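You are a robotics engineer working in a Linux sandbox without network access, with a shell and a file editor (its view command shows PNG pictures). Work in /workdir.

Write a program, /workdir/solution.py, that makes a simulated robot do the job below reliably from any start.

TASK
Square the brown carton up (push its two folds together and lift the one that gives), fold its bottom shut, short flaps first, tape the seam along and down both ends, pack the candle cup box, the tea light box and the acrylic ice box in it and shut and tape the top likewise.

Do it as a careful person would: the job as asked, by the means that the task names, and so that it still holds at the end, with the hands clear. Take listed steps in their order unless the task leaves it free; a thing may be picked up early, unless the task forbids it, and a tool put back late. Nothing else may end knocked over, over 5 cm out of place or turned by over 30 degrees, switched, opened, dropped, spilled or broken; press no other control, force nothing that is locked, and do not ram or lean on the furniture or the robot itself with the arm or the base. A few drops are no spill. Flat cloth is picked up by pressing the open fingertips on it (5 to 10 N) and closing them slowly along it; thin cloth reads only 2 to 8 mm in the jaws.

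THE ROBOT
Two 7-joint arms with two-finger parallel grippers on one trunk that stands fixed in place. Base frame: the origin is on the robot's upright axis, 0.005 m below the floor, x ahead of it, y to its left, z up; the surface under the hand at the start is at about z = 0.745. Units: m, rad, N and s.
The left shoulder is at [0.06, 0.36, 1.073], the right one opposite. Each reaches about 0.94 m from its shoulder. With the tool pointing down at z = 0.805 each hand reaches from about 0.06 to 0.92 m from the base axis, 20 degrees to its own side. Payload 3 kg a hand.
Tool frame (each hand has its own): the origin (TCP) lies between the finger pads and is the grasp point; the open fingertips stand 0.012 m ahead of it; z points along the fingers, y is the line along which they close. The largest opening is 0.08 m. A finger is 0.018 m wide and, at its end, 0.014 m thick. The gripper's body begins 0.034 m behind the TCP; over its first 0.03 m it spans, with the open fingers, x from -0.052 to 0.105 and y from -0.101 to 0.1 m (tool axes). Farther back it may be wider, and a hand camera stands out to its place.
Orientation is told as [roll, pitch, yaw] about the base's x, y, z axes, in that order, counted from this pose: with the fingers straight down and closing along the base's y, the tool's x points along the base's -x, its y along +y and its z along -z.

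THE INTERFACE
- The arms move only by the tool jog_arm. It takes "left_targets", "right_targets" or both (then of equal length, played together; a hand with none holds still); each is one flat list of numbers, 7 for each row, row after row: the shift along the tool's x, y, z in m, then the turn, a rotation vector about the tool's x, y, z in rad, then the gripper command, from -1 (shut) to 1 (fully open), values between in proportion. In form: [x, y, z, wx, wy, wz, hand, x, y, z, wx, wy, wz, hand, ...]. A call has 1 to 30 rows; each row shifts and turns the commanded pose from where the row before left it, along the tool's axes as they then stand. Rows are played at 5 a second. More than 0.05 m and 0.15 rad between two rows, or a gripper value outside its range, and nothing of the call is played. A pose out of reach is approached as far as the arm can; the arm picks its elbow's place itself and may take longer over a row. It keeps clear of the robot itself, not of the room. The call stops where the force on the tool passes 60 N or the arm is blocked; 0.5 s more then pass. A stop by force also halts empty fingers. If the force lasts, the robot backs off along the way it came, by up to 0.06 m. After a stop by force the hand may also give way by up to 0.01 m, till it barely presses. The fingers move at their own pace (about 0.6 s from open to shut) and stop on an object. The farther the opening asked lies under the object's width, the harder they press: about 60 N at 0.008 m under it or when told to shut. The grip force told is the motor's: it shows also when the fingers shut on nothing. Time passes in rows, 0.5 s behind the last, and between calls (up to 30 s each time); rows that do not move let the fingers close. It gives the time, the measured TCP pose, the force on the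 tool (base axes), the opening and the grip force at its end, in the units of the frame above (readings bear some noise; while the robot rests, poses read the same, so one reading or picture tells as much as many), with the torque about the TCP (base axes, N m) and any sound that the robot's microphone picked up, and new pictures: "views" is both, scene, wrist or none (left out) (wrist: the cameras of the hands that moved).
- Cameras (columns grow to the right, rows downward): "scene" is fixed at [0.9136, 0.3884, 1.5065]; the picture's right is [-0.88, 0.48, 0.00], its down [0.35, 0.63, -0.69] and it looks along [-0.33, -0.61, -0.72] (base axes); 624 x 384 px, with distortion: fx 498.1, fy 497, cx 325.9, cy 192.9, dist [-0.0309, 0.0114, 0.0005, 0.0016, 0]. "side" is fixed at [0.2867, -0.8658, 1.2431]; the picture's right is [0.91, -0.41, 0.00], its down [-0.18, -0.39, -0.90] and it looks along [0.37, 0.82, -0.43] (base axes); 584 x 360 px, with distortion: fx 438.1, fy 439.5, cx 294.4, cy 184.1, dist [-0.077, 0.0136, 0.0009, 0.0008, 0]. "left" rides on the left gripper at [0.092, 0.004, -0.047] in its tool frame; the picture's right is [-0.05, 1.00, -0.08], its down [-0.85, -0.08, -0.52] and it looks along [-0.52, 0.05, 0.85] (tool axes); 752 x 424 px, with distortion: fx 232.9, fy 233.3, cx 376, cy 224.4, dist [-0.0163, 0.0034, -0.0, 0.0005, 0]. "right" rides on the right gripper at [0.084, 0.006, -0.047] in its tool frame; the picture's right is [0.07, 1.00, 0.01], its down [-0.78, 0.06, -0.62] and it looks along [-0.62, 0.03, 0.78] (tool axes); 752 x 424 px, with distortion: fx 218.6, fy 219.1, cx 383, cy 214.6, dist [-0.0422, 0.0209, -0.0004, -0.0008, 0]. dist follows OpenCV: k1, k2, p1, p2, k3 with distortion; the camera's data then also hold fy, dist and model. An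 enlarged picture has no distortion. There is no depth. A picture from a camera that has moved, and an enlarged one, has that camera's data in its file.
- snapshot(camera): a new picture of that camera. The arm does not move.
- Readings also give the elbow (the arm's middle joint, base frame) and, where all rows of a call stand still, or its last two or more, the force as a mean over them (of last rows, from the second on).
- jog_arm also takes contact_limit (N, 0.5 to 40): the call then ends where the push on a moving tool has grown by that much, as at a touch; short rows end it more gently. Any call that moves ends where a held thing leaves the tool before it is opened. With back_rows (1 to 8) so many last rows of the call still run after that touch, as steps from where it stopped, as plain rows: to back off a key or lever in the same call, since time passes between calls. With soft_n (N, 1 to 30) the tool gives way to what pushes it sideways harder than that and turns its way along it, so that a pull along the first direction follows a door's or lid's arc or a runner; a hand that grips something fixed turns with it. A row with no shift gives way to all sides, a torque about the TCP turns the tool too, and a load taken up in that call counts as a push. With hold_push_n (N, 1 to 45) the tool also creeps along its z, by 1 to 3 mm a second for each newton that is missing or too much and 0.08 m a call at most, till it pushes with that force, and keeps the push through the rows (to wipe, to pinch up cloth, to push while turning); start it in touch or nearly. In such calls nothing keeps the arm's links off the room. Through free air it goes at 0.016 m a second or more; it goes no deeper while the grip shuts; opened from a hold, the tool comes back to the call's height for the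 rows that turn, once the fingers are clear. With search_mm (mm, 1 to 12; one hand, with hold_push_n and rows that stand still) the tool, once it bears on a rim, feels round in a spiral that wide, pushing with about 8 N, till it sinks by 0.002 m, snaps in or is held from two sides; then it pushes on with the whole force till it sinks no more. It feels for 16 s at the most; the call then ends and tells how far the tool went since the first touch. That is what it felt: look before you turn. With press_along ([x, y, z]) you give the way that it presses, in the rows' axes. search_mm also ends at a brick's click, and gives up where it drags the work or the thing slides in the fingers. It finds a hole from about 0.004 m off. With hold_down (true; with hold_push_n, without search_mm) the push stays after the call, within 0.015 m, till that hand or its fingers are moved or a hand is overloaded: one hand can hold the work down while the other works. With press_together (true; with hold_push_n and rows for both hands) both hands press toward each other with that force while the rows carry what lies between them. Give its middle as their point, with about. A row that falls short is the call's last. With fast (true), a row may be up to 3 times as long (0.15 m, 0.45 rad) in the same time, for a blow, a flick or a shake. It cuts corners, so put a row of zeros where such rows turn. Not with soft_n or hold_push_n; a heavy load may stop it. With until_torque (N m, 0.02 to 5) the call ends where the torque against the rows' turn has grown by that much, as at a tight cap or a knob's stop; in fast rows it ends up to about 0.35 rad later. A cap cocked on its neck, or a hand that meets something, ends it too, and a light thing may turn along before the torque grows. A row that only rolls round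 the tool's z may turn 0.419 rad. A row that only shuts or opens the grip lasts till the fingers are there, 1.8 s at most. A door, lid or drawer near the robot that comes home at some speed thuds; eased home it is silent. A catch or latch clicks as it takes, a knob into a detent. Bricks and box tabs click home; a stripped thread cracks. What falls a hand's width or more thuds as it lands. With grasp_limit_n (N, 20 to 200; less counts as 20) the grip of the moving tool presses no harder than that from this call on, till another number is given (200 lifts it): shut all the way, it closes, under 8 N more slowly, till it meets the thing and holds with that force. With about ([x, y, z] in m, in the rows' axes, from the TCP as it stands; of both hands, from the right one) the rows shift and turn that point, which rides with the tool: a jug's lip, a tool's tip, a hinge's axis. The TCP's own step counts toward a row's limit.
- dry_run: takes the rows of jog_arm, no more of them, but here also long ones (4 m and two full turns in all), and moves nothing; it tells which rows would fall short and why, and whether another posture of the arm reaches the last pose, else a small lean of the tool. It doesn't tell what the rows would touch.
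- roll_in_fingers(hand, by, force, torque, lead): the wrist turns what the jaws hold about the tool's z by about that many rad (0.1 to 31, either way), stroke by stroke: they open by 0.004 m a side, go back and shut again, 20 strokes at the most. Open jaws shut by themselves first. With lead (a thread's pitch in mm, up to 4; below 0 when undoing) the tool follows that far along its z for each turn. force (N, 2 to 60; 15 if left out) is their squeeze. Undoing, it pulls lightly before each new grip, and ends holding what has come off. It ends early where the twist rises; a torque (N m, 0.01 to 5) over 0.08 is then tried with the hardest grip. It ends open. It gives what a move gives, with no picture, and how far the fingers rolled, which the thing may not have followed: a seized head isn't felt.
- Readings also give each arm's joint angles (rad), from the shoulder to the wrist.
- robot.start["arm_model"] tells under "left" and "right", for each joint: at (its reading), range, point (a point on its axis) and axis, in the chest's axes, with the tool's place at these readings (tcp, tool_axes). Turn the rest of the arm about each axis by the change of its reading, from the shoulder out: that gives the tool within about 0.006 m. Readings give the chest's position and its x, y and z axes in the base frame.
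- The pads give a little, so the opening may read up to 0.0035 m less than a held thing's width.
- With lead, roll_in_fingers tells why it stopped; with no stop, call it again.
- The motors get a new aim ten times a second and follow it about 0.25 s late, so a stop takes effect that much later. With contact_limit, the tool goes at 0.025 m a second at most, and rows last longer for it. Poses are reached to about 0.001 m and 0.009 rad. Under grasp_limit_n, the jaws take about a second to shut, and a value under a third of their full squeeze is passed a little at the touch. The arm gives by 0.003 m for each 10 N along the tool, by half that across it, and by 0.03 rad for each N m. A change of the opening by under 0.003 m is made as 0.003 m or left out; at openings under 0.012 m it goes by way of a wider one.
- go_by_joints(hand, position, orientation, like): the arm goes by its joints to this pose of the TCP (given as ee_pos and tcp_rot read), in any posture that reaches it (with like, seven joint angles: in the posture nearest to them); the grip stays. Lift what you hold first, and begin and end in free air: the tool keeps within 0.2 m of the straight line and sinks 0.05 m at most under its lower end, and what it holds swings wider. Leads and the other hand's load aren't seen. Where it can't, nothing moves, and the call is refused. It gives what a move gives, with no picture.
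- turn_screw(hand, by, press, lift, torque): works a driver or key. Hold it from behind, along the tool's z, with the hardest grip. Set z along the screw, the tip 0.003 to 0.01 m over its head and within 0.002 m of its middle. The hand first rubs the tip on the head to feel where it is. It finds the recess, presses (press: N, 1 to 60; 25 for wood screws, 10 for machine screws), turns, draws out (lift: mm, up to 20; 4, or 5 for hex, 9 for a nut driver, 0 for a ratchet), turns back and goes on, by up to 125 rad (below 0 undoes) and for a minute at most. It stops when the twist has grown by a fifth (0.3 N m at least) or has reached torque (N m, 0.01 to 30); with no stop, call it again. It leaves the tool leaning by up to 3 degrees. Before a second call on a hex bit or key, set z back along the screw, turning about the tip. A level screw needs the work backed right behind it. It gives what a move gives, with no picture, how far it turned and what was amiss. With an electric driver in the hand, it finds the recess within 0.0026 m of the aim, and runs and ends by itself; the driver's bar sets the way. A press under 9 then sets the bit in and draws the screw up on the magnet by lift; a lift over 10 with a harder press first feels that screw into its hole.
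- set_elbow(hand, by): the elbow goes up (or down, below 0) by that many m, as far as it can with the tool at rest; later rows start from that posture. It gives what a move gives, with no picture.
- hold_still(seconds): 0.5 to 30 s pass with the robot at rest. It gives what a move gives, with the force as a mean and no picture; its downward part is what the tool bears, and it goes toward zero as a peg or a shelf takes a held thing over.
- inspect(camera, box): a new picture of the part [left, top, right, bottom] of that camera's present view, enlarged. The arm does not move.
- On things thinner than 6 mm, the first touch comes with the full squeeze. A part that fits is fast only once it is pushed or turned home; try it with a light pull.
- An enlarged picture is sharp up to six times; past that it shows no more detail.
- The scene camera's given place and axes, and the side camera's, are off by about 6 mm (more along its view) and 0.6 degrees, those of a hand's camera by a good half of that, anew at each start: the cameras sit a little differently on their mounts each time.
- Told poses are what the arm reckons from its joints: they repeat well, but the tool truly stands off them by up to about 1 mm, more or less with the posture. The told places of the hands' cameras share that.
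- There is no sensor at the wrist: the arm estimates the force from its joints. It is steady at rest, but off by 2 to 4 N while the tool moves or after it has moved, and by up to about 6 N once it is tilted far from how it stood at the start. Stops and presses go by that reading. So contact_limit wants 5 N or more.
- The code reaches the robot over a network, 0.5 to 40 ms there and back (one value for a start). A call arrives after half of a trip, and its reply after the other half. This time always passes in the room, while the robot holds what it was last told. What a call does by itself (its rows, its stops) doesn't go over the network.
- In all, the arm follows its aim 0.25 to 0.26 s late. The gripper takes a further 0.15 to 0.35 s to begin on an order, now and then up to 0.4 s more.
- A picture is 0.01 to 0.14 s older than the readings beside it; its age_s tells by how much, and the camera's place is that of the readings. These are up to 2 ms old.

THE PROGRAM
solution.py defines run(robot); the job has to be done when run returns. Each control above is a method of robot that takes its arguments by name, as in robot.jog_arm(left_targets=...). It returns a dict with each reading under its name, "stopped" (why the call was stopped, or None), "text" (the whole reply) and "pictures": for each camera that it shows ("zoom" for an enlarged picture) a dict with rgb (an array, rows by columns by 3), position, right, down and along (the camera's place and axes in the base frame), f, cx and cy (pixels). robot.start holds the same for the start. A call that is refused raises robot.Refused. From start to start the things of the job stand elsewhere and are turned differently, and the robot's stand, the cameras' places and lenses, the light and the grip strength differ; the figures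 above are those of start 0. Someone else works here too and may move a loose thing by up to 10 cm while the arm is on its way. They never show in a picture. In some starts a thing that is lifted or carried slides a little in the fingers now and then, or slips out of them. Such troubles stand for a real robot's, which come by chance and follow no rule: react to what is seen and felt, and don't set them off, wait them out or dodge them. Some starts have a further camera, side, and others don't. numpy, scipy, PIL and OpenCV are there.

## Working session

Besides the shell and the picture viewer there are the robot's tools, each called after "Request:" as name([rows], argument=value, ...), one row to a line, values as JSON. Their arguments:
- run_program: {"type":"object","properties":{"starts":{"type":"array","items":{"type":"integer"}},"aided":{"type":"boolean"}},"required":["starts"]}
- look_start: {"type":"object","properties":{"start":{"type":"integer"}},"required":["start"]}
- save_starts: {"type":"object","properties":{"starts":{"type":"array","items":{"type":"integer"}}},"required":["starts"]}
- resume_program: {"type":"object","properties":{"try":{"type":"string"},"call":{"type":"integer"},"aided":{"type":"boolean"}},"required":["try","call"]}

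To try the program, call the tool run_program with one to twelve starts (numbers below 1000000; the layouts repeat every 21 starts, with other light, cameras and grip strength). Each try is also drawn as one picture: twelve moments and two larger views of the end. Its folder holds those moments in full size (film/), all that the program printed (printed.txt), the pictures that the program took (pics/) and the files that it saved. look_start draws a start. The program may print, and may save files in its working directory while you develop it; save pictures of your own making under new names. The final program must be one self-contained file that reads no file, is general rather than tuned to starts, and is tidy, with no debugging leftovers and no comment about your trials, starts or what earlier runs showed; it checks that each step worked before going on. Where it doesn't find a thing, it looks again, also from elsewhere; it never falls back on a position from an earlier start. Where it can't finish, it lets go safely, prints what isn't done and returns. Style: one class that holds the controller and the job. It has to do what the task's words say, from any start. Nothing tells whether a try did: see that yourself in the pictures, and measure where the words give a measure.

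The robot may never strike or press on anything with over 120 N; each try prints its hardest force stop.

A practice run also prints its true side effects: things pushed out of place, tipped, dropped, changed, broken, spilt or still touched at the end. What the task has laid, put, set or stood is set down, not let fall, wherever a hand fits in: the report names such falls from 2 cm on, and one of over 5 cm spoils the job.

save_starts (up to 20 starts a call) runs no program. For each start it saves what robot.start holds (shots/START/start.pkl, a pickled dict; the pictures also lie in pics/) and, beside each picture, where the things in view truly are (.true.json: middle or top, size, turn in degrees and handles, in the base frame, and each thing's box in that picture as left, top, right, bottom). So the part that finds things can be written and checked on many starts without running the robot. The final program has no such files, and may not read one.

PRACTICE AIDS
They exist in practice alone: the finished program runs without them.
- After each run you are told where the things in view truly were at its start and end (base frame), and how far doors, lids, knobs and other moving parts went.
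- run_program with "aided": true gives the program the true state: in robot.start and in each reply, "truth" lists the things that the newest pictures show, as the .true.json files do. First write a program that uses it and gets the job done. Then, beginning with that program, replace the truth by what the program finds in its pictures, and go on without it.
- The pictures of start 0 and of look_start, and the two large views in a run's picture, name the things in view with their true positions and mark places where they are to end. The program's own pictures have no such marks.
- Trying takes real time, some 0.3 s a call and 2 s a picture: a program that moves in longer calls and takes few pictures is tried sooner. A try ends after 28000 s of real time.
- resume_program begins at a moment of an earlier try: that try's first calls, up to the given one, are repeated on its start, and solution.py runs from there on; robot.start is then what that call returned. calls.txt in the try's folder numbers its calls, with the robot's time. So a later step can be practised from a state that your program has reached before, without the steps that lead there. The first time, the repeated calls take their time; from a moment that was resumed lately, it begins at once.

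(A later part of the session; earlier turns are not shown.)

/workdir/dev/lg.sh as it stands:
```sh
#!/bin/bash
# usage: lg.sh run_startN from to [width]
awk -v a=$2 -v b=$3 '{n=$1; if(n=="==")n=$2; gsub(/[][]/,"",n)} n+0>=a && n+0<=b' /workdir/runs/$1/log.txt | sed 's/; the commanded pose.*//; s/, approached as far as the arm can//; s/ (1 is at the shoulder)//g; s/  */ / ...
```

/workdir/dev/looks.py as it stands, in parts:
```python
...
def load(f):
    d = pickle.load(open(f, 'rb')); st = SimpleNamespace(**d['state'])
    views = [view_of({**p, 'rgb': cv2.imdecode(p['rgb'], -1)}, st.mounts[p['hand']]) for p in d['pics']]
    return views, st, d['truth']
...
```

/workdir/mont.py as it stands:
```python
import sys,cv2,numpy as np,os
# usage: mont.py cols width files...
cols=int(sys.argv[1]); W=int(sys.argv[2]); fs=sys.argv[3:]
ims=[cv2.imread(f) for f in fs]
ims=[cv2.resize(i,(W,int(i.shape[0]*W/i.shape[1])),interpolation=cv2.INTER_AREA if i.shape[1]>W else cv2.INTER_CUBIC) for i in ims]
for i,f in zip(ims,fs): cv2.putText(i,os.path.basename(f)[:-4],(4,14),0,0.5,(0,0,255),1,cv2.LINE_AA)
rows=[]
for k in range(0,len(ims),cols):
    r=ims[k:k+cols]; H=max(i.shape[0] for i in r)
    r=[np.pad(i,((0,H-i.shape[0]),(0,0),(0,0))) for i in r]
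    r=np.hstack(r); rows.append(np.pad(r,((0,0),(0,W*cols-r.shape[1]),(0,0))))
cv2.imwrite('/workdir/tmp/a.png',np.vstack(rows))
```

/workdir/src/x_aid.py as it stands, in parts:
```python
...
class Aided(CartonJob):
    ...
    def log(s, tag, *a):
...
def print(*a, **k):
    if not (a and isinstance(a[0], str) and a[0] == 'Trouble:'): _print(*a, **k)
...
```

```bash
cd /workdir && dev/lg.sh 074_start7 191 203 170 | cut -c1-170; python3 - <<'EOF'
import pickle,glob
for r,ns in (('074_start9',(175,178,185,195,197,205)),):
    for n in ns:
        d=pickle.load(open('runs/%s/look_%d.pkl'%(r,n),'rb')); t=d['truth']
        print(n,[(k[6:],[round(x,3) for x in v['centre']],round(v.get('yaw',0))) for k,v in t.items() if k in('brown carton','red tape gun','brown carton back wall','brown carton left wall')], d['state']['aim']['right'][0].round(3))
EOF
ls runs/074_start9/film runs/074_start7/film; sed -n '187p;195p;202p' runs/074_start9/calls.txt; ls runs/074_start9/pics | awk -F_ '$1>=186 && $1<=204' | grep png | xargs
```

```text
193 found: tape gun off [-0. -0. 1.] yaw -0.4 support 0.88
195 approach: tape gun off [-0. -0. 1.] yaw -0.4 | there off [-3. -1. 1.] yaw -1.5 | gain -0.00 support 0.81
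 [197] ['stopped in row 6 (right hand']
200 slid: L[ 1.3 -0.4 0.6] R[ 4.4 -1.6 9.6] | th 87.2 bb=51 lb=84 rb=89 mid [ 0.605 -0.209 0.865] yaw 169.4
203 found: tape gun off [-1. -0. 1.] yaw -0.9 support 0.88
== 203 step 11 make_room_to_tape t=523
175 [('carton', [0.551, -0.092, 0.854], -171), ('carton left wall', [0.657, -0.145, 0.854], 0), ('carton back wall', [0.572, -0.229, 0.854], 0)] [ 0.451 -0.6    1.066]
178 [('carton', [0.551, -0.092, 0.854], -171), ('carton left wall', [0.657, -0.145, 0.854], 0), ('carton back wall', [0.572, -0.229, 0.854], 0)] [0.643 0.01  0.86 ]
185 [('carton', [0.551, -0.092, 0.854], -171), ('carton left wall', [0.657, -0.145, 0.854], 0), ('carton back wall', [0.572, -0.229, 0.854], 0)] [ 0.779 -0.168  0.833]
195 [('carton', [0.547, -0.092, 0.854], -170), ('pe gun', [0.957, -0.487, 0.764], 86), ('carton back wall', [0.569, -0.229, 0.854], 0)] [ 0.772 -0.543  1.066]
197 [('carton', [0.547, -0.092, 0.854], -170), ('pe gun', [0.957, -0.487, 0.764], 86), ('carton left wall', [0.654, -0.144, 0.854], 0), ('carton back wall', [0.569, -0.229, 0.854], 0)] [ 0.884 -0.444  0.855]
205 [('carton', [0.537, -0.056, 0.854], 174), ('carton back wall', [0.522, -0.194, 0.854], 0), ('pe gun', [0.781, -0.386, 0.764], 87), ('carton left wall', [0.625, -0.135, 0.854], 0)] [ 0.599 -0.46   1.06 ]
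runs/074_start7/film:
00_0s.png
01_66s.png
02_94s.png
03_137s.png
04_175s.png
05_213s.png
06_279s.png
07_366s.png
08_416s.png
09_516s.png
10_569s.png
11_618s.png

runs/074_start9/film:
00_0s.png
01_64s.png
02_109s.png
03_149s.png
04_179s.png
05_260s.png
06_325s.png
07_388s.png
08_511s.png
09_564s.png
10_616s.png
11_670s.png
187 482.4 s jog_arm
195 494.6 s jog_arm
202 511.3 s snapshot
189_left.png 189_right.png 191_left.png 191_right.png 194_scene.png 195_side.png 200_left.png 200_right.png 203_left.png
```

```bash
cd /workdir && python3 mont.py 2 640 runs/074_start9/film/08_511s.png runs/074_start7/film/09_516s.png; sed -n '198,202p' runs/074_start9/calls.txt;  sed -n '196,200p' runs/074_start7/calls.txt
```

```text
198 503.8 s jog_arm
199 505.4 s jog_arm
200 511.3 s jog_arm
201 511.3 s snapshot
202 511.3 s snapshot
196 509.8 s jog_arm
197 511.4 s jog_arm
198 515.9 s jog_arm
199 515.9 s snapshot
200 515.9 s snapshot
```

View /workdir/tmp/a.png

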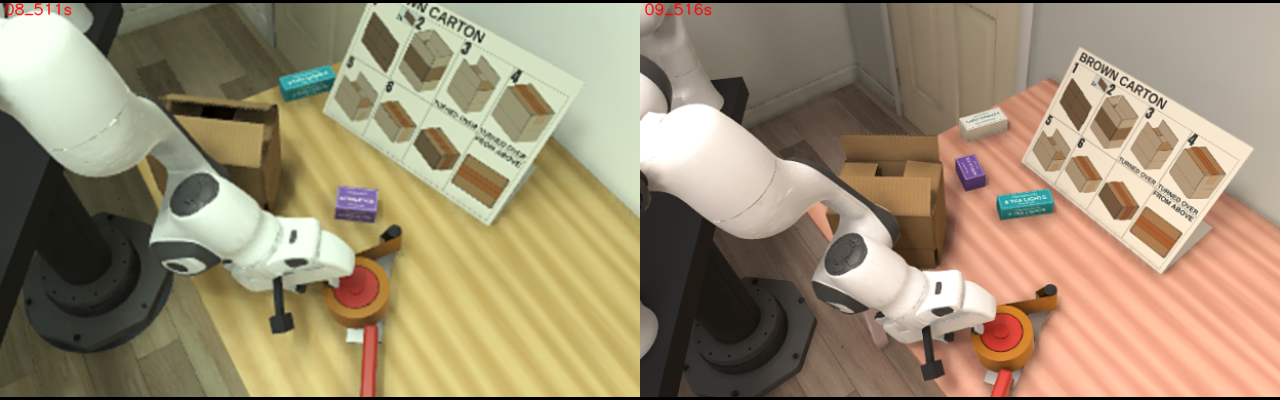

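```bash
cd /workdir && dev/lg.sh 074_start10 355 413 170 | cut -c1-170; echo; dev/lg.sh 074_start5 80 160 130 | grep -v "load\|lowered"; cat src/f_open.py
```

```text
356 found: tea light box off [1. 1. 0.] yaw 0.0 support 0.94
358 approach: tea light box off [1. 1. 0.] yaw 0.0 | there off [1. 0. 0.] yaw 0.0 | gain 0.00 support 0.92
365 load: tea light box off [ 1. -0. -2.] yaw 0.2 pitch 0.2 shift [-1.3 0. 2. ] support 0.61 gap 0.0415 19 N
369 lowered: [ 0.0007 0.0002 -0.0015] L[-0.2 1. -0.2] R[ 1.4 -2.1 -0.6] | th 88.2 bb=90 fb=90 lb=90 rb=90 bt=-51 ft=-51 lt=-54 rt=-51 mid [0.511 0.161 0.784] yaw 90.2
374 found: carton off [0. 0. 1.] yaw -0.1 ang 92.0 support 0.55
374 carton: off [0. 0. 1.] yaw -0.1 ang 92.0 folds [-52. -50. -51. -52.] || th 88.2 bb=90 fb=90 lb=90 rb=90 bt=-51 ft=-51 lt=-51 rt=-51 mid [0.511 0.16 0.784] yaw 90.0
== 374 step 18 pack t=891
377 found: acrylic ice box off [1. 1. 0.] yaw 0.1 support 0.81
379 approach: acrylic ice box off [1. 1. 0.] yaw 0.1 | there off [1. 1. 0.] yaw 0.0 | gain 0.00 support 0.89
 [381] ['stopped in row 5 (left hand)']
385 slid: L[-2.2 -2.4 7.1] R[ 0.1 -1.6 -0.6] | th 88.2 bb=90 fb=90 lb=90 rb=90 bt=-50 ft=-52 lt=-51 rt=-51 mid [0.681 0.306 0.784] yaw 58.7
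388 found: acrylic ice box off [1. 1. 0.] yaw -0.0 support 0.91
390 approach: acrylic ice box off [1. 1. 0.] yaw -0.0 | there off [ 1. -1. 0.] yaw -0.1 | gain 0.00 support 0.76
397 load: acrylic ice box off [ 1. -0. 0.] yaw -0.2 pitch -0.9 shift [-1.6 -0. -0.1] support 0.54 gap 0.0493 20 N
401 lowered: [ 0.0011 0.0002 -0.0028] L[-0.6 0.4 1.2] R[ 0.8 -0.1 -1.6] | th 88.2 bb=90 fb=90 lb=90 rb=90 bt=-50 ft=-52 lt=-64 mid [0.686 0.305 0.784] yaw 57.2
406 found: carton off [-35. -12. 1.] yaw -88.5 ang 87.2 support 0.28
408 found: carton off [ 0. -1. 1.] yaw -0.3 ang 92.0 support 0.57
408 carton: off [ 0. -1. 1.] yaw -0.3 ang 92.0 folds [-51. -50. -50. -53.] || th 88.2 fb=90 lb=90 rb=90 bt=-50 ft=-52 lt=-51 rt=-51 mid [0.686 0.305 0.784] yaw 57.1
== 408 step 19 pack t=965
 [409] ['left hand out of reach: row 17 (row 17: the arm is stretched; short by 0.007 m and 0.0 rad)'] [-0.5 1.3 0.7 0.4 0.2 2.3 -2.1]
411 trouble: L[-1.5 -1.1 -0.2] R[ 1.6 -2.2 -0.3] | th 88.2 fb=90 lb=90 rb=90 bt=-50 ft=-52 lt=-51 rt=-51 mid [0.686 0.305 0.784] yaw 57.1
 [413] ['left hand out of reach: row 1 (row 1: the arm is stretched; short by 0.014 m and 0.0 rad)'] [-0.5 1.3 0.7 0.4 0.2 2.2 -2.1]

80 slid: L[-0.4 0.6 -0.7] R[ 4.7 -5.1 15.5] | th 2.0 mid [ 0.648 -0.081 0.755] yaw -73.2
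83 found: carton off [-0. 1. -0.] yaw -0.1 ang 2.0 support 0.49
85 approach: carton off [-0. 1. -0.] yaw -0.1 ang 2.0 | there off [ 2. 1. -0.] yaw -0.4 ang 2.0 | gain 0.00 support 0.34
 [87] ['stopped in row 4 (right hand']
90 slid: L[-0.8 0.5 -0.4] R[ 5.5 -2.9 14.4] | th 2.0 mid [ 0.648 -0.08 0.756] yaw -74.0
93 found: carton off [0. 1. 0.] yaw -0.0 ang 2.0 support 0.48
95 trouble: L[0.4 0.7 0.5] R[0. 0.8 1.8] | th 2.0 mid [ 0.648 -0.08 0.756] yaw -74.0
100 found: carton off [0. 1. 0.] yaw -0.1 ang 2.0 support 0.50
102 found: carton off [-1. 1. 0.] yaw 0.1 ang 2.0 support 0.49
104 approach: carton off [-1. 1. -0.] yaw 0.2 ang 2.0 | there off [ 1. 1. -0.] yaw -0.3 ang 2.0 | gain 0.01 support 0.35
 [106] ['stopped in row 5 (right hand']
109 slid: L[-0.7 0.7 -0.5] R[ 4.5 -0.1 14.1] | th 2.0 mid [ 0.647 -0.079 0.756] yaw -74.7
112 found: carton off [-1. 1. 0.] yaw -0.1 ang 2.0 support 0.48
114 approach: carton off [-1. 1. -0.] yaw -0.1 ang 2.0 | there off [ 2. 0. -0.] yaw -0.3 ang 2.0 | gain 0.00 support 0.34
 [116] ['stopped in row 5 (right hand']
119 slid: L[-1.3 -0.1 0.6] R[ 4.7 -2.6 13. ] | th 2.0 mid [ 0.647 -0.079 0.756] yaw -75.5
122 found: carton off [0. 1. 0.] yaw -0.0 ang 2.0 support 0.50
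124 approach: carton off [ 0. 1. -0.] yaw 0.0 ang 2.0 | there off [-2. -0. -0.] yaw -0.0 ang 2.0 | gain 0.00 support 0.36
 [126] ['stopped in row 5 (right hand']
129 slid: L[-0.8 1.4 -0.8] R[ 6.5 0.8 14.8] | th 2.0 mid [ 0.646 -0.08 0.756] yaw -76.6
132 found: carton off [0. 0. 0.] yaw -0.0 ang 2.0 support 0.50
134 approach: carton off [ 0. 0. -0.] yaw 0.0 ang 2.0 | there off [-2. -1. -0.] yaw 0.0 ang 2.0 | gain 0.00 support 0.33
 [136] ['stopped in row 5 (right hand']
139 slid: L[-1.2 0.3 -0.7] R[ 6.9 -1.3 12.8] | th 2.0 mid [ 0.646 -0.08 0.756] yaw -77.2
142 found: carton off [-0. 1. 0.] yaw -0.1 ang 2.0 support 0.49
144 trouble: L[-2.2 0.9 1. ] R[1. 1. 0.2] | th 2.0 mid [ 0.646 -0.08 0.756] yaw -77.2
149 found: carton off [-0. 1. 0.] yaw -0.1 ang 2.0 support 0.49
151 found: carton off [-0. 1. 0.] yaw -0.1 ang 2.0 support 0.48
153 approach: carton off [-0. 1. -0.] yaw -0.1 ang 2.0 | there off [ 2. 0. -0.] yaw -0.4 ang 2.0 | gain 0.00 support 0.36
 [155] ['stopped in row 6 (right hand']
158 slid: L[-0.7 0.4 0.5] R[ 2.6 -0.4 14. ] | th 2.0 mid [ 0.646 -0.08 0.756] yaw -78.2
    # ------------------------------------------------------------------ squaring the carton up

    def lay_out(self):
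        """Draws the flat carton to where both hands get at its folds."""
        self.find(self.carton)
        for _ in range(4):
            if near(self.carton, self.work.flat, 0.012, 5):
                return
            self.slide(self.carton, self.work.flat)
        raise RuntimeError("the carton does not slide")

    def open_up(self):
        """Pushes the carton's two folds together and lifts the one that gives."""
        stages = [opening(self.carton, *stage) for stage in OPENING]
        self.approach(self.carton, {hand: raised(pose, 0.08) for hand, pose in stages[0].items()})
        self.move({hand: raised(pose, 0.006) for hand, pose in stages[0].items()}, speed=0.08)
        self.settle()
        self.aim = {hand: self.pose(hand) for hand in HANDS}
        self.move(*stages[:2], speed=0.03)
        self.log("at folds")
        self.move(*stages[2:3], speed=0.015)
        self.log("pressed")
        self.move(*stages[3:4], speed=0.015)
        self.log("6")
        self.move(*stages[4:], speed=0.04, spin=0.25)
        self.log("opened")
        self.wait(SETTING)
        self.move(*stages[:5:-1], *(opening(self.carton, angle, -0.004, 12, 25) for angle in (35, 25)), speed=0.04, spin=0.25)
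        self.move({hand: (position + axes[:, 0] * 0.02 + UP * 0.04,) for hand, (position, axes) in self.aim.items()}, speed=0.1)
        self.carton.angle = 35.0
        self.find(self.carton)
        require(self.carton.angle > 15, "the carton stays flat")

    def stand_up(self):
        """Lifts the half open carton by a bottom flap, and stands it on its top flaps."""
        carton = self.carton
        (hand, pose), (_, before) = min(zip(raising(carton), raising(carton, 0.04)),
                                        key=lambda ways: max(strain(hand, *pose[:2]) for hand, pose in ways))
        self.make_way(hand)
        self.approach(carton, {hand: raised(back_from(pose, 0.08), 0.05)})
        self.follow({hand: [raised(before, -0.02), raised(pose, -0.02), raised(pose, 0.005)]}, speed=0.1)
        self.shut_on_flaps([hand], lift=0.18)
        goal = self.standing(self.work.place, carton.yaw + wrap(self.work.yaws[False] - carton.yaw, 180), False)
        goal.angle, out = carton.angle, heading(goal.yaw + 90)
        position, camera = hinge_of(goal, out) + UP * 0.054, turn(UP, goal.yaw - carton.yaw) @ pose[1][:, 0]
        self.move({hand: (position + UP * 0.06, frame(-slant(out, 10), camera))}, speed=0.12)
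        self.log("hanging")
        self.move({hand: (position, frame(-slant(out, 5), camera))}, speed=0.04)
        vars(carton).update(vars(goal))
        self.let_go([hand])
        self.find_carton()

    def shear(self):
        """Works the carton past square by its short flaps, so that it springs back to square."""
        carton = self.carton
        goal = self.standing(self.work.place, carton.yaw + wrap(self.work.yaws[False] - carton.yaw, 180), False)
        beyond = 135 if carton.angle < 90 else 70
        self.pinch(held_flaps(carton, False), 5 - np.mean(carton.folds[::2]), 10)
        self.move(bending(held_flaps(carton, False), 25, 0.03), speed=0.1)
        for start, end, seconds in ((carton.angle, beyond, SETTING), (beyond, 90, 0.5)):
            states = [changed(goal, angle=angle) for angle in np.linspace(start, end, 12)]
            self.move(*(bending(held_flaps(state, False), 25, 0.03) for state in states), speed=0.1, spin=0.45)
            self.wait(seconds)
        self.move(bending(held_flaps(goal, False), 12, 0.001), speed=0.05)
        vars(carton).update(vars(goal))
        self.let_go(HANDS)
        self.find_carton()
        require(abs(carton.angle - 90) < 3, "the carton does not stay square")
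        self.squared = True
```

```bash
cd /workdir && grep -h "slid" runs/074_start*/log.txt | sed 's/  */ /g; s/ T \[.*//' | grep "th 2" | cut -c1-110 | awk '{print}' | head -24; python3 - <<'EOF'
import pickle,glob,numpy as np
for s in (1,2,3,5,7,9,10,14,18):
    f=sorted(glob.glob('runs/074_start%d/state_*.pkl'%s),key=lambda f:int(f.split('_')[-1][:-4]))[1]
    d=pickle.load(open(f,'rb')); print(s,d['carton'].middle[:2].round(3),round(d['carton'].yaw),'->',d['work'].flat.middle[:2].round(3),round(d['work'].flat.yaw), open('runs/074_start%d/log.txt'%s).read().count('| th 2.0  mid'))
d=pickle.load(open('runs/074_start10/state_374.pkl','rb')); print([(b.name,b.middle.round(3),round(b.yaw)) for b in d['boxes']], d['table_edges'])
EOF
```

```text
77 slid: L[0.6 0. 0.4] R[-0.6 -9. 16.6] | th 2.0 mid [ 0.608 -0.15 0.754] yaw -83.4
87 slid: L[1.7 0.2 0.3] R[-7.4 -6.8 13.6] | th 2.0 mid [ 0.614 -0.143 0.754] yaw -89.1
78 slid: L[ 3. 0.4 16.6] R[ 0.2 0. -0.3] | th 2.0 mid [0.573 0.159 0.737] yaw 108.2
88 slid: L[ 0.3 -1.3 14.4] R[ 1.2 -0.1 1.2] | th 2.0 mid [0.568 0.16 0.737] yaw 112.9
77 slid: L[1.2 0.9 0. ] R[-1.3 -4.4 17.2] | th 2.0 mid [ 0.454 -0.061 0.749] yaw -110.6
78 slid: L[ 1.5 0.5 -1.3] R[-1.5 -5.7 16.4] | th 2.0 mid [ 0.462 -0.064 0.741] yaw -110.9
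80 slid: L[0.7 1.4 1.6] R[ 1.3 -12.3 15.9] | th 2.0 mid [ 0.674 -0.174 0.746] yaw -76.1
90 slid: L[-0.2 0.1 1.5] R[ -0.3 -16.2 16. ] | th 2.0 mid [ 0.677 -0.138 0.746] yaw -79.2
100 slid: L[0.3 0.3 2.6] R[ 0.5 -9.6 14.1] | th 2.0 mid [ 0.677 -0.13 0.746] yaw -80.6
40 slid: L[1.1 0.7 0.1] R[0.2 1.3 6.2] | th 2.0 mid [ 0.685 -0.066 0.741] yaw -73.5
88 slid: L[-0.3 0. 0.9] R[ 1.9 0.3 16.6] | th 2.0 mid [ 0.619 -0.062 0.741] yaw -93.3
60 slid: L[-1.1 0.5 0.3] R[ 5.7 -7. 15.2] | th 2.0 mid [ 0.653 -0.087 0.755] yaw -69.5
70 slid: L[0.5 1.2 0.8] R[ 5.2 -6.8 15.2] | th 2.0 mid [ 0.65 -0.082 0.756] yaw -71.9
80 slid: L[-0.4 0.6 -0.7] R[ 4.7 -5.1 15.5] | th 2.0 mid [ 0.648 -0.081 0.755] yaw -73.2
90 slid: L[-0.8 0.5 -0.4] R[ 5.5 -2.9 14.4] | th 2.0 mid [ 0.648 -0.08 0.756] yaw -74.0
109 slid: L[-0.7 0.7 -0.5] R[ 4.5 -0.1 14.1] | th 2.0 mid [ 0.647 -0.079 0.756] yaw -74.7
119 slid: L[-1.3 -0.1 0.6] R[ 4.7 -2.6 13. ] | th 2.0 mid [ 0.647 -0.079 0.756] yaw -75.5
129 slid: L[-0.8 1.4 -0.8] R[ 6.5 0.8 14.8] | th 2.0 mid [ 0.646 -0.08 0.756] yaw -76.6
139 slid: L[-1.2 0.3 -0.7] R[ 6.9 -1.3 12.8] | th 2.0 mid [ 0.646 -0.08 0.756] yaw -77.2
158 slid: L[-0.7 0.4 0.5] R[ 2.6 -0.4 14. ] | th 2.0 mid [ 0.646 -0.08 0.756] yaw -78.2
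59 slid: L[ 0.7 -0.5 0.5] R[ 4.8 -1.7 15.9] | th 2.0 mid [ 0.675 -0.312 0.753] yaw -66.9
59 slid: L[ 0.3 -0.3 1. ] R[ 8.5 -0.9 16.9] | th 2.0 mid [ 0.644 -0.279 0.741] yaw -59.0
1 [ 0.582 -0.192] -60 -> [ 0.612 -0.072] -90 7
2 [ 0.659 -0.167] -73 -> [ 0.668 -0.056] -83 8
3 [ 0.669 -0.001] -74 -> [0.62  0.004] -94 7
5 [ 0.641 -0.042] -63 -> [ 0.632 -0.016] -83 15
7 [ 0.715 -0.281] -66 -> [ 0.644 -0.248] -66 4
9 [ 0.711 -0.216] -79 -> [ 0.6   -0.224] -59 5
10 [0.659 0.087] 64 -> [0.592 0.1  ] 114 7
14 [ 0.462 -0.099] -121 -> [0.48  0.004] -111 6
18 [ 0.471 -0.132] -101 -> [ 0.484 -0.   ] -111 6
[('candle cup box', array([0.512, 0.197, 0.773]), 180), ('tea light box', array([0.511, 0.124, 0.774]), 0), ('acrylic ice box', array([0.342, 0.152, 0.751]), 87)] [(array([-0.86162916,  0.50753836,  0.        ]), np.float64(-0.16224155638122623)), (array([-0.50753836, -0.86162916,  0.        ]), np.float64(-0.24456723441945044)), (array([ 0.50753836,  0.86162916, -0.        ]), np.float64(0.8845672344194504))]
```

```bash
cd /workdir && python3 - <<'EOF'
import pickle,glob,numpy as np,cv2
for n in (73,83,85,93,95,103):
    try: d=pickle.load(open('runs/074_start2/look_%d.pkl'%n,'rb'))
    except Exception as e: print(n,'-'); continue
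    t=d['truth']; print(n,[(k[:8],[round(x,3) for x in v['centre']],round(v.get('yaw',0),1)) for k,v in t.items() if 'flap' not in k and 'wall' not in k and 'inside' not in k], d['state']['aim']['right'][0].round(3))
    if n in (85,93): cv2.imwrite('tmp/l%d.png'%n, cv2.imdecode(d['pics'][0]['rgb'],1)[:,:,::-1])
EOF
python3 mont.py 2 640 tmp/l85.png tmp/l93.png; sed -n '76,80p;86,90p' runs/074_start2/calls.txt | xargs; dev/lg.sh 074_start2 75 91 200 | grep "\] \["
```

```text
73 [('brown ca', [0.657, -0.168, 0.742], -73.0), ('candle c', [0.824, 0.232, 0.761], 122.0), ('tea ligh', [0.896, -0.205, 0.759], 175.0), ('acrylic ', [0.722, 0.192, 0.76], 111.0)] [ 0.492 -0.276  1.069]
83 [('brown ca', [0.658, -0.108, 0.742], -76.0), ('candle c', [0.824, 0.232, 0.761], 122.0), ('tea ligh', [0.896, -0.205, 0.759], 175.0), ('acrylic ', [0.722, 0.192, 0.76], 111.0)] [ 0.516 -0.187  1.062]
85 [('brown ca', [0.658, -0.108, 0.742], -76.0), ('candle c', [0.824, 0.232, 0.761], 122.0), ('tea ligh', [0.896, -0.205, 0.759], 175.0), ('acrylic ', [0.722, 0.192, 0.76], 111.0)] [ 0.67  -0.155  0.833]
93 [('brown ca', [0.664, -0.072, 0.742], -79.0), ('candle c', [0.824, 0.232, 0.761], 122.0), ('tea ligh', [0.896, -0.205, 0.759], 175.0), ('acrylic ', [0.722, 0.192, 0.76], 111.0)] [ 0.516 -0.184  1.061]
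95 [('brown ca', [0.664, -0.072, 0.742], -79.0), ('candle c', [0.824, 0.232, 0.761], 122.0), ('tea ligh', [0.896, -0.205, 0.759], 175.0), ('acrylic ', [0.722, 0.192, 0.76], 111.0)] [ 0.673 -0.12   0.832]
103 [('brown ca', [0.666, -0.063, 0.742], -81.0), ('candle c', [0.824, 0.232, 0.761], 122.0), ('tea ligh', [0.896, -0.205, 0.759], 175.0), ('acrylic ', [0.722, 0.192, 0.76], 111.0)] [ 0.516 -0.185  1.062]
76 196.4 s jog_arm 77 197.8 s jog_arm 78 201.6 s jog_arm 79 201.6 s snapshot 80 201.6 s snapshot 86 216.0 s jog_arm 87 217.5 s jog_arm 88 220.5 s jog_arm 89 220.5 s snapshot 90 220.6 s snapshot
 [77] ['stopped in row 4 (right hand']
 [87] ['stopped in row 5 (right hand']
```

View /workdir/tmp/a.png

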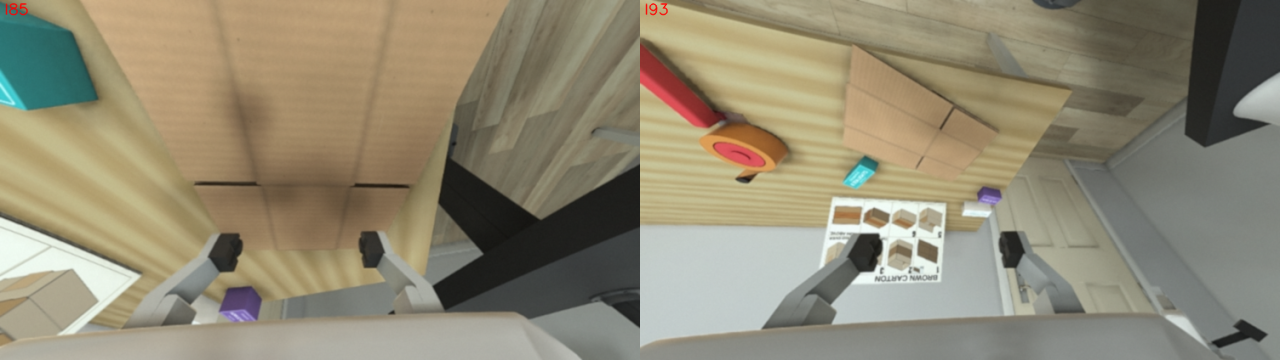

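```bash
cd /workdir && sed -n 1,135p src/a_image.py; cat dev/p1.py
```

```text
# ---------------------------------------------------------------------- shapes
# A block is four rows: its middle and its three half edges. A line is its two ends.
BLOCK_EDGES = np.array([[np.r_[1, np.roll([end, a, b], axis)] for end in (-1, 1)]
                        for a in (-1, 1) for b in (-1, 1) for axis in range(3)])


def thing(name, middle, yaw=0.0, **more):
    return SimpleNamespace(name=name, middle=np.array(middle, float), yaw=yaw, pitch=0.0, frame=np.eye(3), **more)


def laid(box, floor):
    """The ways in which a box may lie at its place on a floor of that height."""
    long, wide, high = BOXES[box.name]
    return [changed(box, size=size, middle=np.r_[box.middle[:2], floor + size[2] / 2])
            for size in ((long, wide, high), (long, high, wide))]


def changed(item, **changes):
    return SimpleNamespace(**{**vars(item), **changes})


def near(item, goal, distance, degrees):
    return np.linalg.norm(item.middle - goal.middle) < distance and abs(item.yaw - goal.yaw) < degrees


def carton_blocks(carton):
    """Walls and flaps. A lying carton is placed by its lowest wall, a standing one by its middle."""
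    across, tube = (UP, Y) if carton.lying else (Y, UP)
    short = X * cos(carton.angle) + across * sin(carton.angle)
    end = X * sin(carton.angle) - across * cos(carton.angle)
    middle = short * WIDTH / 2 * carton.lying
    walls = [(X * LENGTH / 2, end, short * WIDTH / 2, SHORT_HINGE), (short * WIDTH / 2, across, X * LENGTH / 2, LONG_HINGE)]
    walls += [(-place, -out, along, hinge) for place, out, along, hinge in walls]
    blocks = []
    for (place, out, along, hinge), upper_fold in zip(walls, carton.folds):
        blocks.append([middle + place + out * BOARD / 2, along, tube * hinge, out * BOARD / 2])
        for way, fold in ((tube, upper_fold), (-tube, carton.lower_fold)):
            flap, board = (way * cos(fold) - out * sin(fold)) * FLAP / 2, (out * cos(fold) + way * sin(fold)) * BOARD / 2
            blocks.append([middle + place + way * hinge + flap + board, along - unit(along) * 0.003, flap, board])
    return blocks


def ring(middle, radius):
    return [[middle + heading(angle) * radius, middle + heading(angle + 15) * radius] for angle in range(0, 360, 15)]


def edges_of(blocks):
    return np.einsum("eki,bij->bekj", BLOCK_EDGES, blocks).reshape(-1, 2, 3)


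def axes_of(item):
    return item.frame @ turn(UP, item.yaw) @ turn(Y, item.pitch)


def shape(item):
    """The blocks that a thing fills and the edges by which it is known, in the base frame."""
    if item.name == "tape gun":
        blocks = [[X * -0.0515 - UP * 0.001, X * 0.063, Y * 0.0105, UP * 0.0155],
                  [ROLL_TOP - UP * 0.026, X * 0.05, Y * 0.05, UP * 0.025], [X * 0.155 - Y * 0.03, X * 0.035, Y * 0.025, UP * 0.025]]
        lines = [*edges_of(blocks[:1]), *ring(ROLL_TOP, 0.054), *ring(ROLL_TOP, 0.037)]
    elif item.name == "leaflet":
        foot, half, rise = Y * -0.096 + UP * 0.004, X * 0.21, Y * 0.144 + UP * 0.258
        blocks = [[foot + rise / 2 + Y * 0.1, half, rise / 2, Y * 0.1]]
        lines = [[foot - half, foot + half], [foot - half, foot - half + rise], [foot + half, foot + half + rise]]
    else:
        blocks = carton_blocks(item) if item.name == "carton" else [[0 * X, *np.diag(item.size) / 2]]
        lines = edges_of(blocks)
    spin = axes_of(item).T
    return np.array(blocks) @ spin + np.outer([1, 0, 0, 0], item.middle), np.array(lines) @ spin + item.middle


def blocks_of(items):
    return np.concatenate([np.zeros((0, 4, 3))] + [shape(item)[0] for item in items if item])


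def outline(item):
    """Points along the edges of a thing's blocks."""
    lines = edges_of(shape(item)[0])
    return np.concatenate([along_lines(lines, *sampling(lines, 0.03)), lines[::3].reshape(-1, 3)])


def between(item, goal):
    """A thing at steps along its straight way to a goal."""
    count = int(np.linalg.norm(goal.middle - item.middle) / 0.03 + abs(goal.yaw - item.yaw) / 10) + 2
    return [changed(item, middle=middle, yaw=yaw)
            for middle, yaw in zip(np.linspace(item.middle, goal.middle, count), np.linspace(item.yaw, goal.yaw, count))]


def clearance(points, blocks):
    """How far the nearest of the points stays from the blocks, below 0 inside one. Takes many sets of points at once."""
    least = np.ones(points.shape[:-2])
    for middle, *halves in blocks:
        inverse = np.linalg.inv(halves)
        beyond = (abs((points - middle) @ inverse) - 1) / length(inverse.T)
        least = np.minimum(least, beyond.max(axis=-1).min(axis=-1, initial=1.0))
    return least


def sampling(lines, spacing):
    """Spreads points over lines: for each its line and its share of the way along that."""
    counts = np.round(np.linalg.norm(lines[:, 1] - lines[:, 0], axis=1) / spacing + 0.1).astype(int)
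    return np.repeat(np.arange(len(lines)), counts), np.concatenate([(np.arange(n) + 0.5) / max(n, 1) for n in counts])


def along_lines(lines, which, share):
    return lines[which, 0] + (lines[which, 1] - lines[which, 0]) * share[:, None]


def in_sight(points, eye, blocks):
    seen = np.ones(len(points), bool)
    for middle, *halves in blocks:
        inverse = np.linalg.inv(halves * (1 - 0.0003 / np.linalg.norm(halves, axis=1))[:, None])
        start, way = (points - middle) @ inverse, (eye - points) @ inverse + 1e-9
        low, high = (-1 - start) / way, (1 - start) / way
        seen &= np.minimum(low, high).max(axis=1).clip(0) >= np.maximum(low, high).min(axis=1)
    return seen


# ---------------------------------------------------------------------- pictures

def view_of(picture, mount):
    """A picture made ready for measuring. `mount.error` corrects the place and the axes of its camera."""
    lab = cv2.GaussianBlur(cv2.cvtColor(np.float32(picture["rgb"]) / 255, cv2.COLOR_RGB2Lab), (0, 0), 0.7)
    colour = lab * np.float32([1, 1.5, 1.5])
    edges = edge_field(colour)
    return SimpleNamespace(picture=picture, mount=mount, colour=colour, edges=np.float32(np.dstack([edges.real, edges.imag])),
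                           tint=lab[..., 1:] / (lab[..., :1] + 16))


def project(view, points):
    """The pixels at which points show; far outside the picture for those behind the camera."""
    picture, error = view.picture, view.mount.error
    axes = np.column_stack([picture["right"], picture["down"], picture["along"]])
    local = (points - picture["position"] - axes @ error[:3]) @ (axes @ Rotation.from_rotvec(error[3:]).as_matrix())
    depth = np.maximum(local[..., 2], 1e-6)
import sys,pickle,time,glob
exec(''.join(open(f).read() for f in sorted(glob.glob('src/[a-w]_*.py'))))
np.set_printoptions(precision=2,suppress=True,linewidth=200)
S=pickle.load(open('data/scenes.pkl','rb'))
class Fake(CartonJob):
    def __init__(s,k):
        s.table,I,s.table_edges=pickle.loads(pickle.dumps(S[k])); s.boxes=I[:3]; s.carton,s.gun,s.leaflet=I[3:]; s.txt=''; [setattr(b,'size',BOXES[b.name]) for b in s.boxes]; s.table_edges.append(short_of_wall(s.leaflet,s.table_edges)); s.moves=[]; s.gone=[]
    def log(s,tag,*a): s.txt+=' %s'%np.array(a)
    def find(s,i): pass
    def slide(s,i,g,t='(slide)'):
        s.txt+=' %s%s'%(i.name[:3],t); s.moves.append((changed(i),g)); i.middle,i.yaw=g.middle,g.yaw
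    def take(s,i,gs,*a): s.slide(i,gs[0],'')
    def set_down(s,g): pass
def one(k):
    j=Fake(k); t=time.time(); flat0=changed(j.carton)
    try:
        j.make_room_to_open(); j.txt+=' |'; j.carton=j.standing(j.work.place,j.work.yaws[True],False); j.make_room_to_tape(); j.carton=j.standing(j.work.place,j.work.yaws[False],True,-55.); j.txt+=' |'; [(j.clear_away(b,np.zeros((0,3)),[12*('ice' not in b.name)]),j.boxes.pop(0),j.gone.append(b)) for b in j.boxes[:]]
    except RuntimeError as e: j.txt+=' !!%s'%e
    print(k,j.work.place[:2],list(j.work.yaws.values()),j.txt,'%.0fs'%(time.time()-t),flush=True)
    im=np.full((300,330,3),255,np.uint8); px=lambda P:(int((0.55-P[1])/0.004),int((1.3-P[0])/0.004))
    for n,o in j.table_edges: cv2.line(im,px(n*o+np.cross(UP,n)*2),px(n*o-np.cross(UP,n)*2),(255,0,0))
    def dr(i,c):
        for a,b in edges_of(shape(i)[0]): cv2.line(im,px(a),px(b),c)
    dr(flat0,(210,210,210))
    for a,b in j.moves: dr(a,(210,210,210)); cv2.line(im,px(a.middle),px(b.middle),(0,0,255))
    if hasattr(j.work,'flat'): dr(j.work.flat,(0,160,255))
    for i in j.others(flat0)+j.gone+[j.carton]: dr(i,(0,100,0))
    for p in j.work.till_packed[j.work.till_packed[:,2]<j.table+0.07]: cv2.circle(im,px(p),0,(255,0,255))
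    cv2.putText(im,str(k),(4,16),0,0.6,(0,0,255),2); return im
if __name__=='__main__':
    from multiprocessing import Pool
    ims=Pool(2).map(one,[int(a) for a in sys.argv[1:]] or range(21),1)
    while len(ims)%6: ims.append(ims[0]*0)
    cv2.imwrite('tmp/a.png',np.vstack([np.hstack(ims[i:i+6]) for i in range(0,len(ims),6)]))
```

```bash
cd /workdir && ls shots | xargs; cat > dev/jumps.py <<'EOF'
import pickle,glob,sys,json,numpy as np
for d in sorted(sum([glob.glob('runs/%s_start*'%r) for r in sys.argv[1:]],[])):
    s=d.split('start')[1]; T={}
    for f in glob.glob('shots/%s/pics/*.true.json'%s):
        t=json.load(open(f)); t=t['things'] if isinstance(t,dict) else t
        for x in t: T[x['name']]=np.array(x.get('centre',[0,0,0]))
    out=[]; seen=set()
    for f in sorted(glob.glob(d+'/look_*.pkl'),key=lambda f:int(f.split('_')[-1][:-4])):
        p=pickle.load(open(f,'rb')); st=p['state']; n=f.split('_')[-1][:-4]
        for b in st['boxes']+[st['gun']]:
            k='red tape gun' if b.name=='tape gun' else b.name; t=p['truth'].get(k)
            if not t or st['load']: continue
            c=np.array(t['centre'])
            if k not in seen and k in T and np.linalg.norm((c-T[k])[:2])>0.01 and int(n)<30: out.append('%s %s from start %s'%(n,k[:6],(c-T[k]).round(3)))
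            seen.add(k)
            if np.linalg.norm((c-b.middle)[:2])>0.015+0.04*(b.name=='tape gun'): out.append('%s %s %s'%(n,k[:6],(c-b.middle)[:2].round(3)))
    if out: print(d,out[:3])
EOF
python3 dev/jumps.py 06? 070 074 | cut -c1-200
```

```text
0 1 10 11 12 13 14 15 16 17 18 19 2 20 3 4 5 6 7 8 9
runs/061_start13 ['14 acryli from start [-0.036 -0.074  0.   ]', '14 acryli [-0.037 -0.073]', '16 acryli [-0.037 -0.073]']
runs/065_start4 ['64 acryli [-0.031  0.055]', '67 acryli [-0.031  0.055]']
runs/070_start1 ['68 acryli [-0.035  0.002]', '70 acryli [-0.035  0.002]']
runs/070_start10 ['25 candle [ 0.052 -0.036]', '27 candle [ 0.052 -0.036]']
runs/074_start1 ['506 candle [ 0.042 -0.039]', '506 acryli [ 0.027 -0.036]', '508 candle [ 0.042 -0.039]']
runs/074_start10 ['388 candle [0.181 0.148]', '388 tea li [0.143 0.149]', '390 candle [0.181 0.148]']
runs/074_start14 ['64 acryli [ 0.047 -0.036]', '67 acryli [ 0.047 -0.036]', '437 candle [ 0.046 -0.038]']
runs/074_start18 ['424 acryli [ 0.028 -0.033]', '426 acryli [ 0.028 -0.033]', '475 red ta [0.05  0.049]']
runs/074_start2 ['525 candle [ 0.045 -0.04 ]', '525 tea li [-0.037  0.032]', '525 acryli [ 0.031 -0.036]']
runs/074_start5 ['528 candle [ 0.047 -0.041]', '528 acryli [ 0.03  -0.032]', '530 acryli [ 0.03  -0.032]']
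```

```bash
cd /workdir && dev/lg.sh 074_start14 50 68 150; dev/lg.sh 074_start1 403 422 150; dev/lg.sh 065_start4 50 65 120; dev/lg.sh 070_start1 54 69 120; dev/lg.sh 061_start13 1 16 120
```

```text
53 found: acrylic ice box off [-0. -1. -0.] yaw 1.1 support 0.85
55 approach: acrylic ice box off [-0. -1. -0.] yaw 1.1 | there off [ 1. -0. -0.] yaw -0.3 | gain -0.00 support 0.77
 [57] ['stopped in row 4 (left hand)']
59 trouble: L[0.8 0.3 0.8] R[ 1.3 1.5 -0.3] | th 2.0 mid [ 0.425 -0.158 0.749] yaw -120.4
64 found: carton off [ 3. 0. -0.] yaw -0.1 ang 2.0 support 0.43
64 work: [0.48 0.064 0. ] {True: 10, False: -90} []
67 found: acrylic ice box off [-1. -1. -0.] yaw 1.0 support 0.82
== 67 step 2 make_room_to_open t=184
405 found: acrylic ice box off [ 6. -14. -0.] yaw -74.5 support 0.32
407 found: acrylic ice box off [ 0. -1. -0.] yaw -1.1 support 0.92
409 approach: acrylic ice box off [ 0. -1. -0.] yaw -1.1 | there off [-1. -0. -0.] yaw 0.2 | gain 0.00 support 0.87
 [411] ['stopped in row 5 (right hand']
413 trouble: L[ 1.5 0.3 -0.7] R[-0.9 0.6 -0.7] | th 89.9 bb=90 fb=90 bt=-50 ft=-51 lt=-51 rt=-51 mid [ 0.591 -0.033 0.8 ] yaw -90.5
419 found: carton off [1. 0. 1.] yaw 0.0 ang 90.2 support 0.51
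419 carton: off [1. 0. 1.] yaw 0.0 ang 90.2 folds [-52. -51. -51. -44.] || th 89.9 bb=90 fb=90 bt=-50 ft=-46 lt=-51 rt=-51 mid [ 0.591 -0.033 0.8 ] ya
422 found: acrylic ice box off [ 8. -16. -0.] yaw -85.0 support 0.31
50 found: acrylic ice box off [-1. 1. 0.] yaw -0.1 support 0.88
52 approach: acrylic ice box off [-1. 1. 0.] yaw -0.1 | there off [ 0. -1. 0.] yaw -0.3 | gain 0.00 support 0.84
59 trouble: L[-0.8 -0.9 0.3] R[1.7 1.4 0.3] | th 2.0 mid [ 0.7 -0.238 0.751] yaw -63.8
64 found: carton off [-2. 0. -0.] yaw -0.0 ang 2.0 support 0.49
64 work: [ 0.576 -0.016 0. ] {True: 0, False: -90} [0.17 0.01]
55 approach: acrylic ice box off [ 1. -1. -0.] yaw -1.2 | there off [ 0. -0. -0.] yaw -0.2 | gain 0.00 support 0.83
 [61] ['heard: thud', 'stopped in row 8 (left hand): the held thing left the tool
63 trouble: L[0.5 0.8 0.7] R[-0.9 0.1 0.1] | th 2.0 mid [ 0.613 -0.252 0.754] yaw -59.6
68 found: carton off [ 1. 0. -0.] yaw 0.1 ang 2.0 support 0.49
68 work: [ 0.592 -0.032 0. ] {True: 0, False: -90} []
 [11] ['stopped in row 17 (left hand']
== 12 step 1 survey t=48
12 work: [ 0.608 -0.016 0. ] {True: 0, False: -90} [0.27 0.09]
14 found: candle cup box off [ 4. -3. -6.] yaw -0.0 support 0.75
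16 approach: candle cup box off [ 4. -3. -6.] yaw -0.0 | there off [-0. -7. -6.] yaw -0.4 | gain 0.03 support 0.61
```

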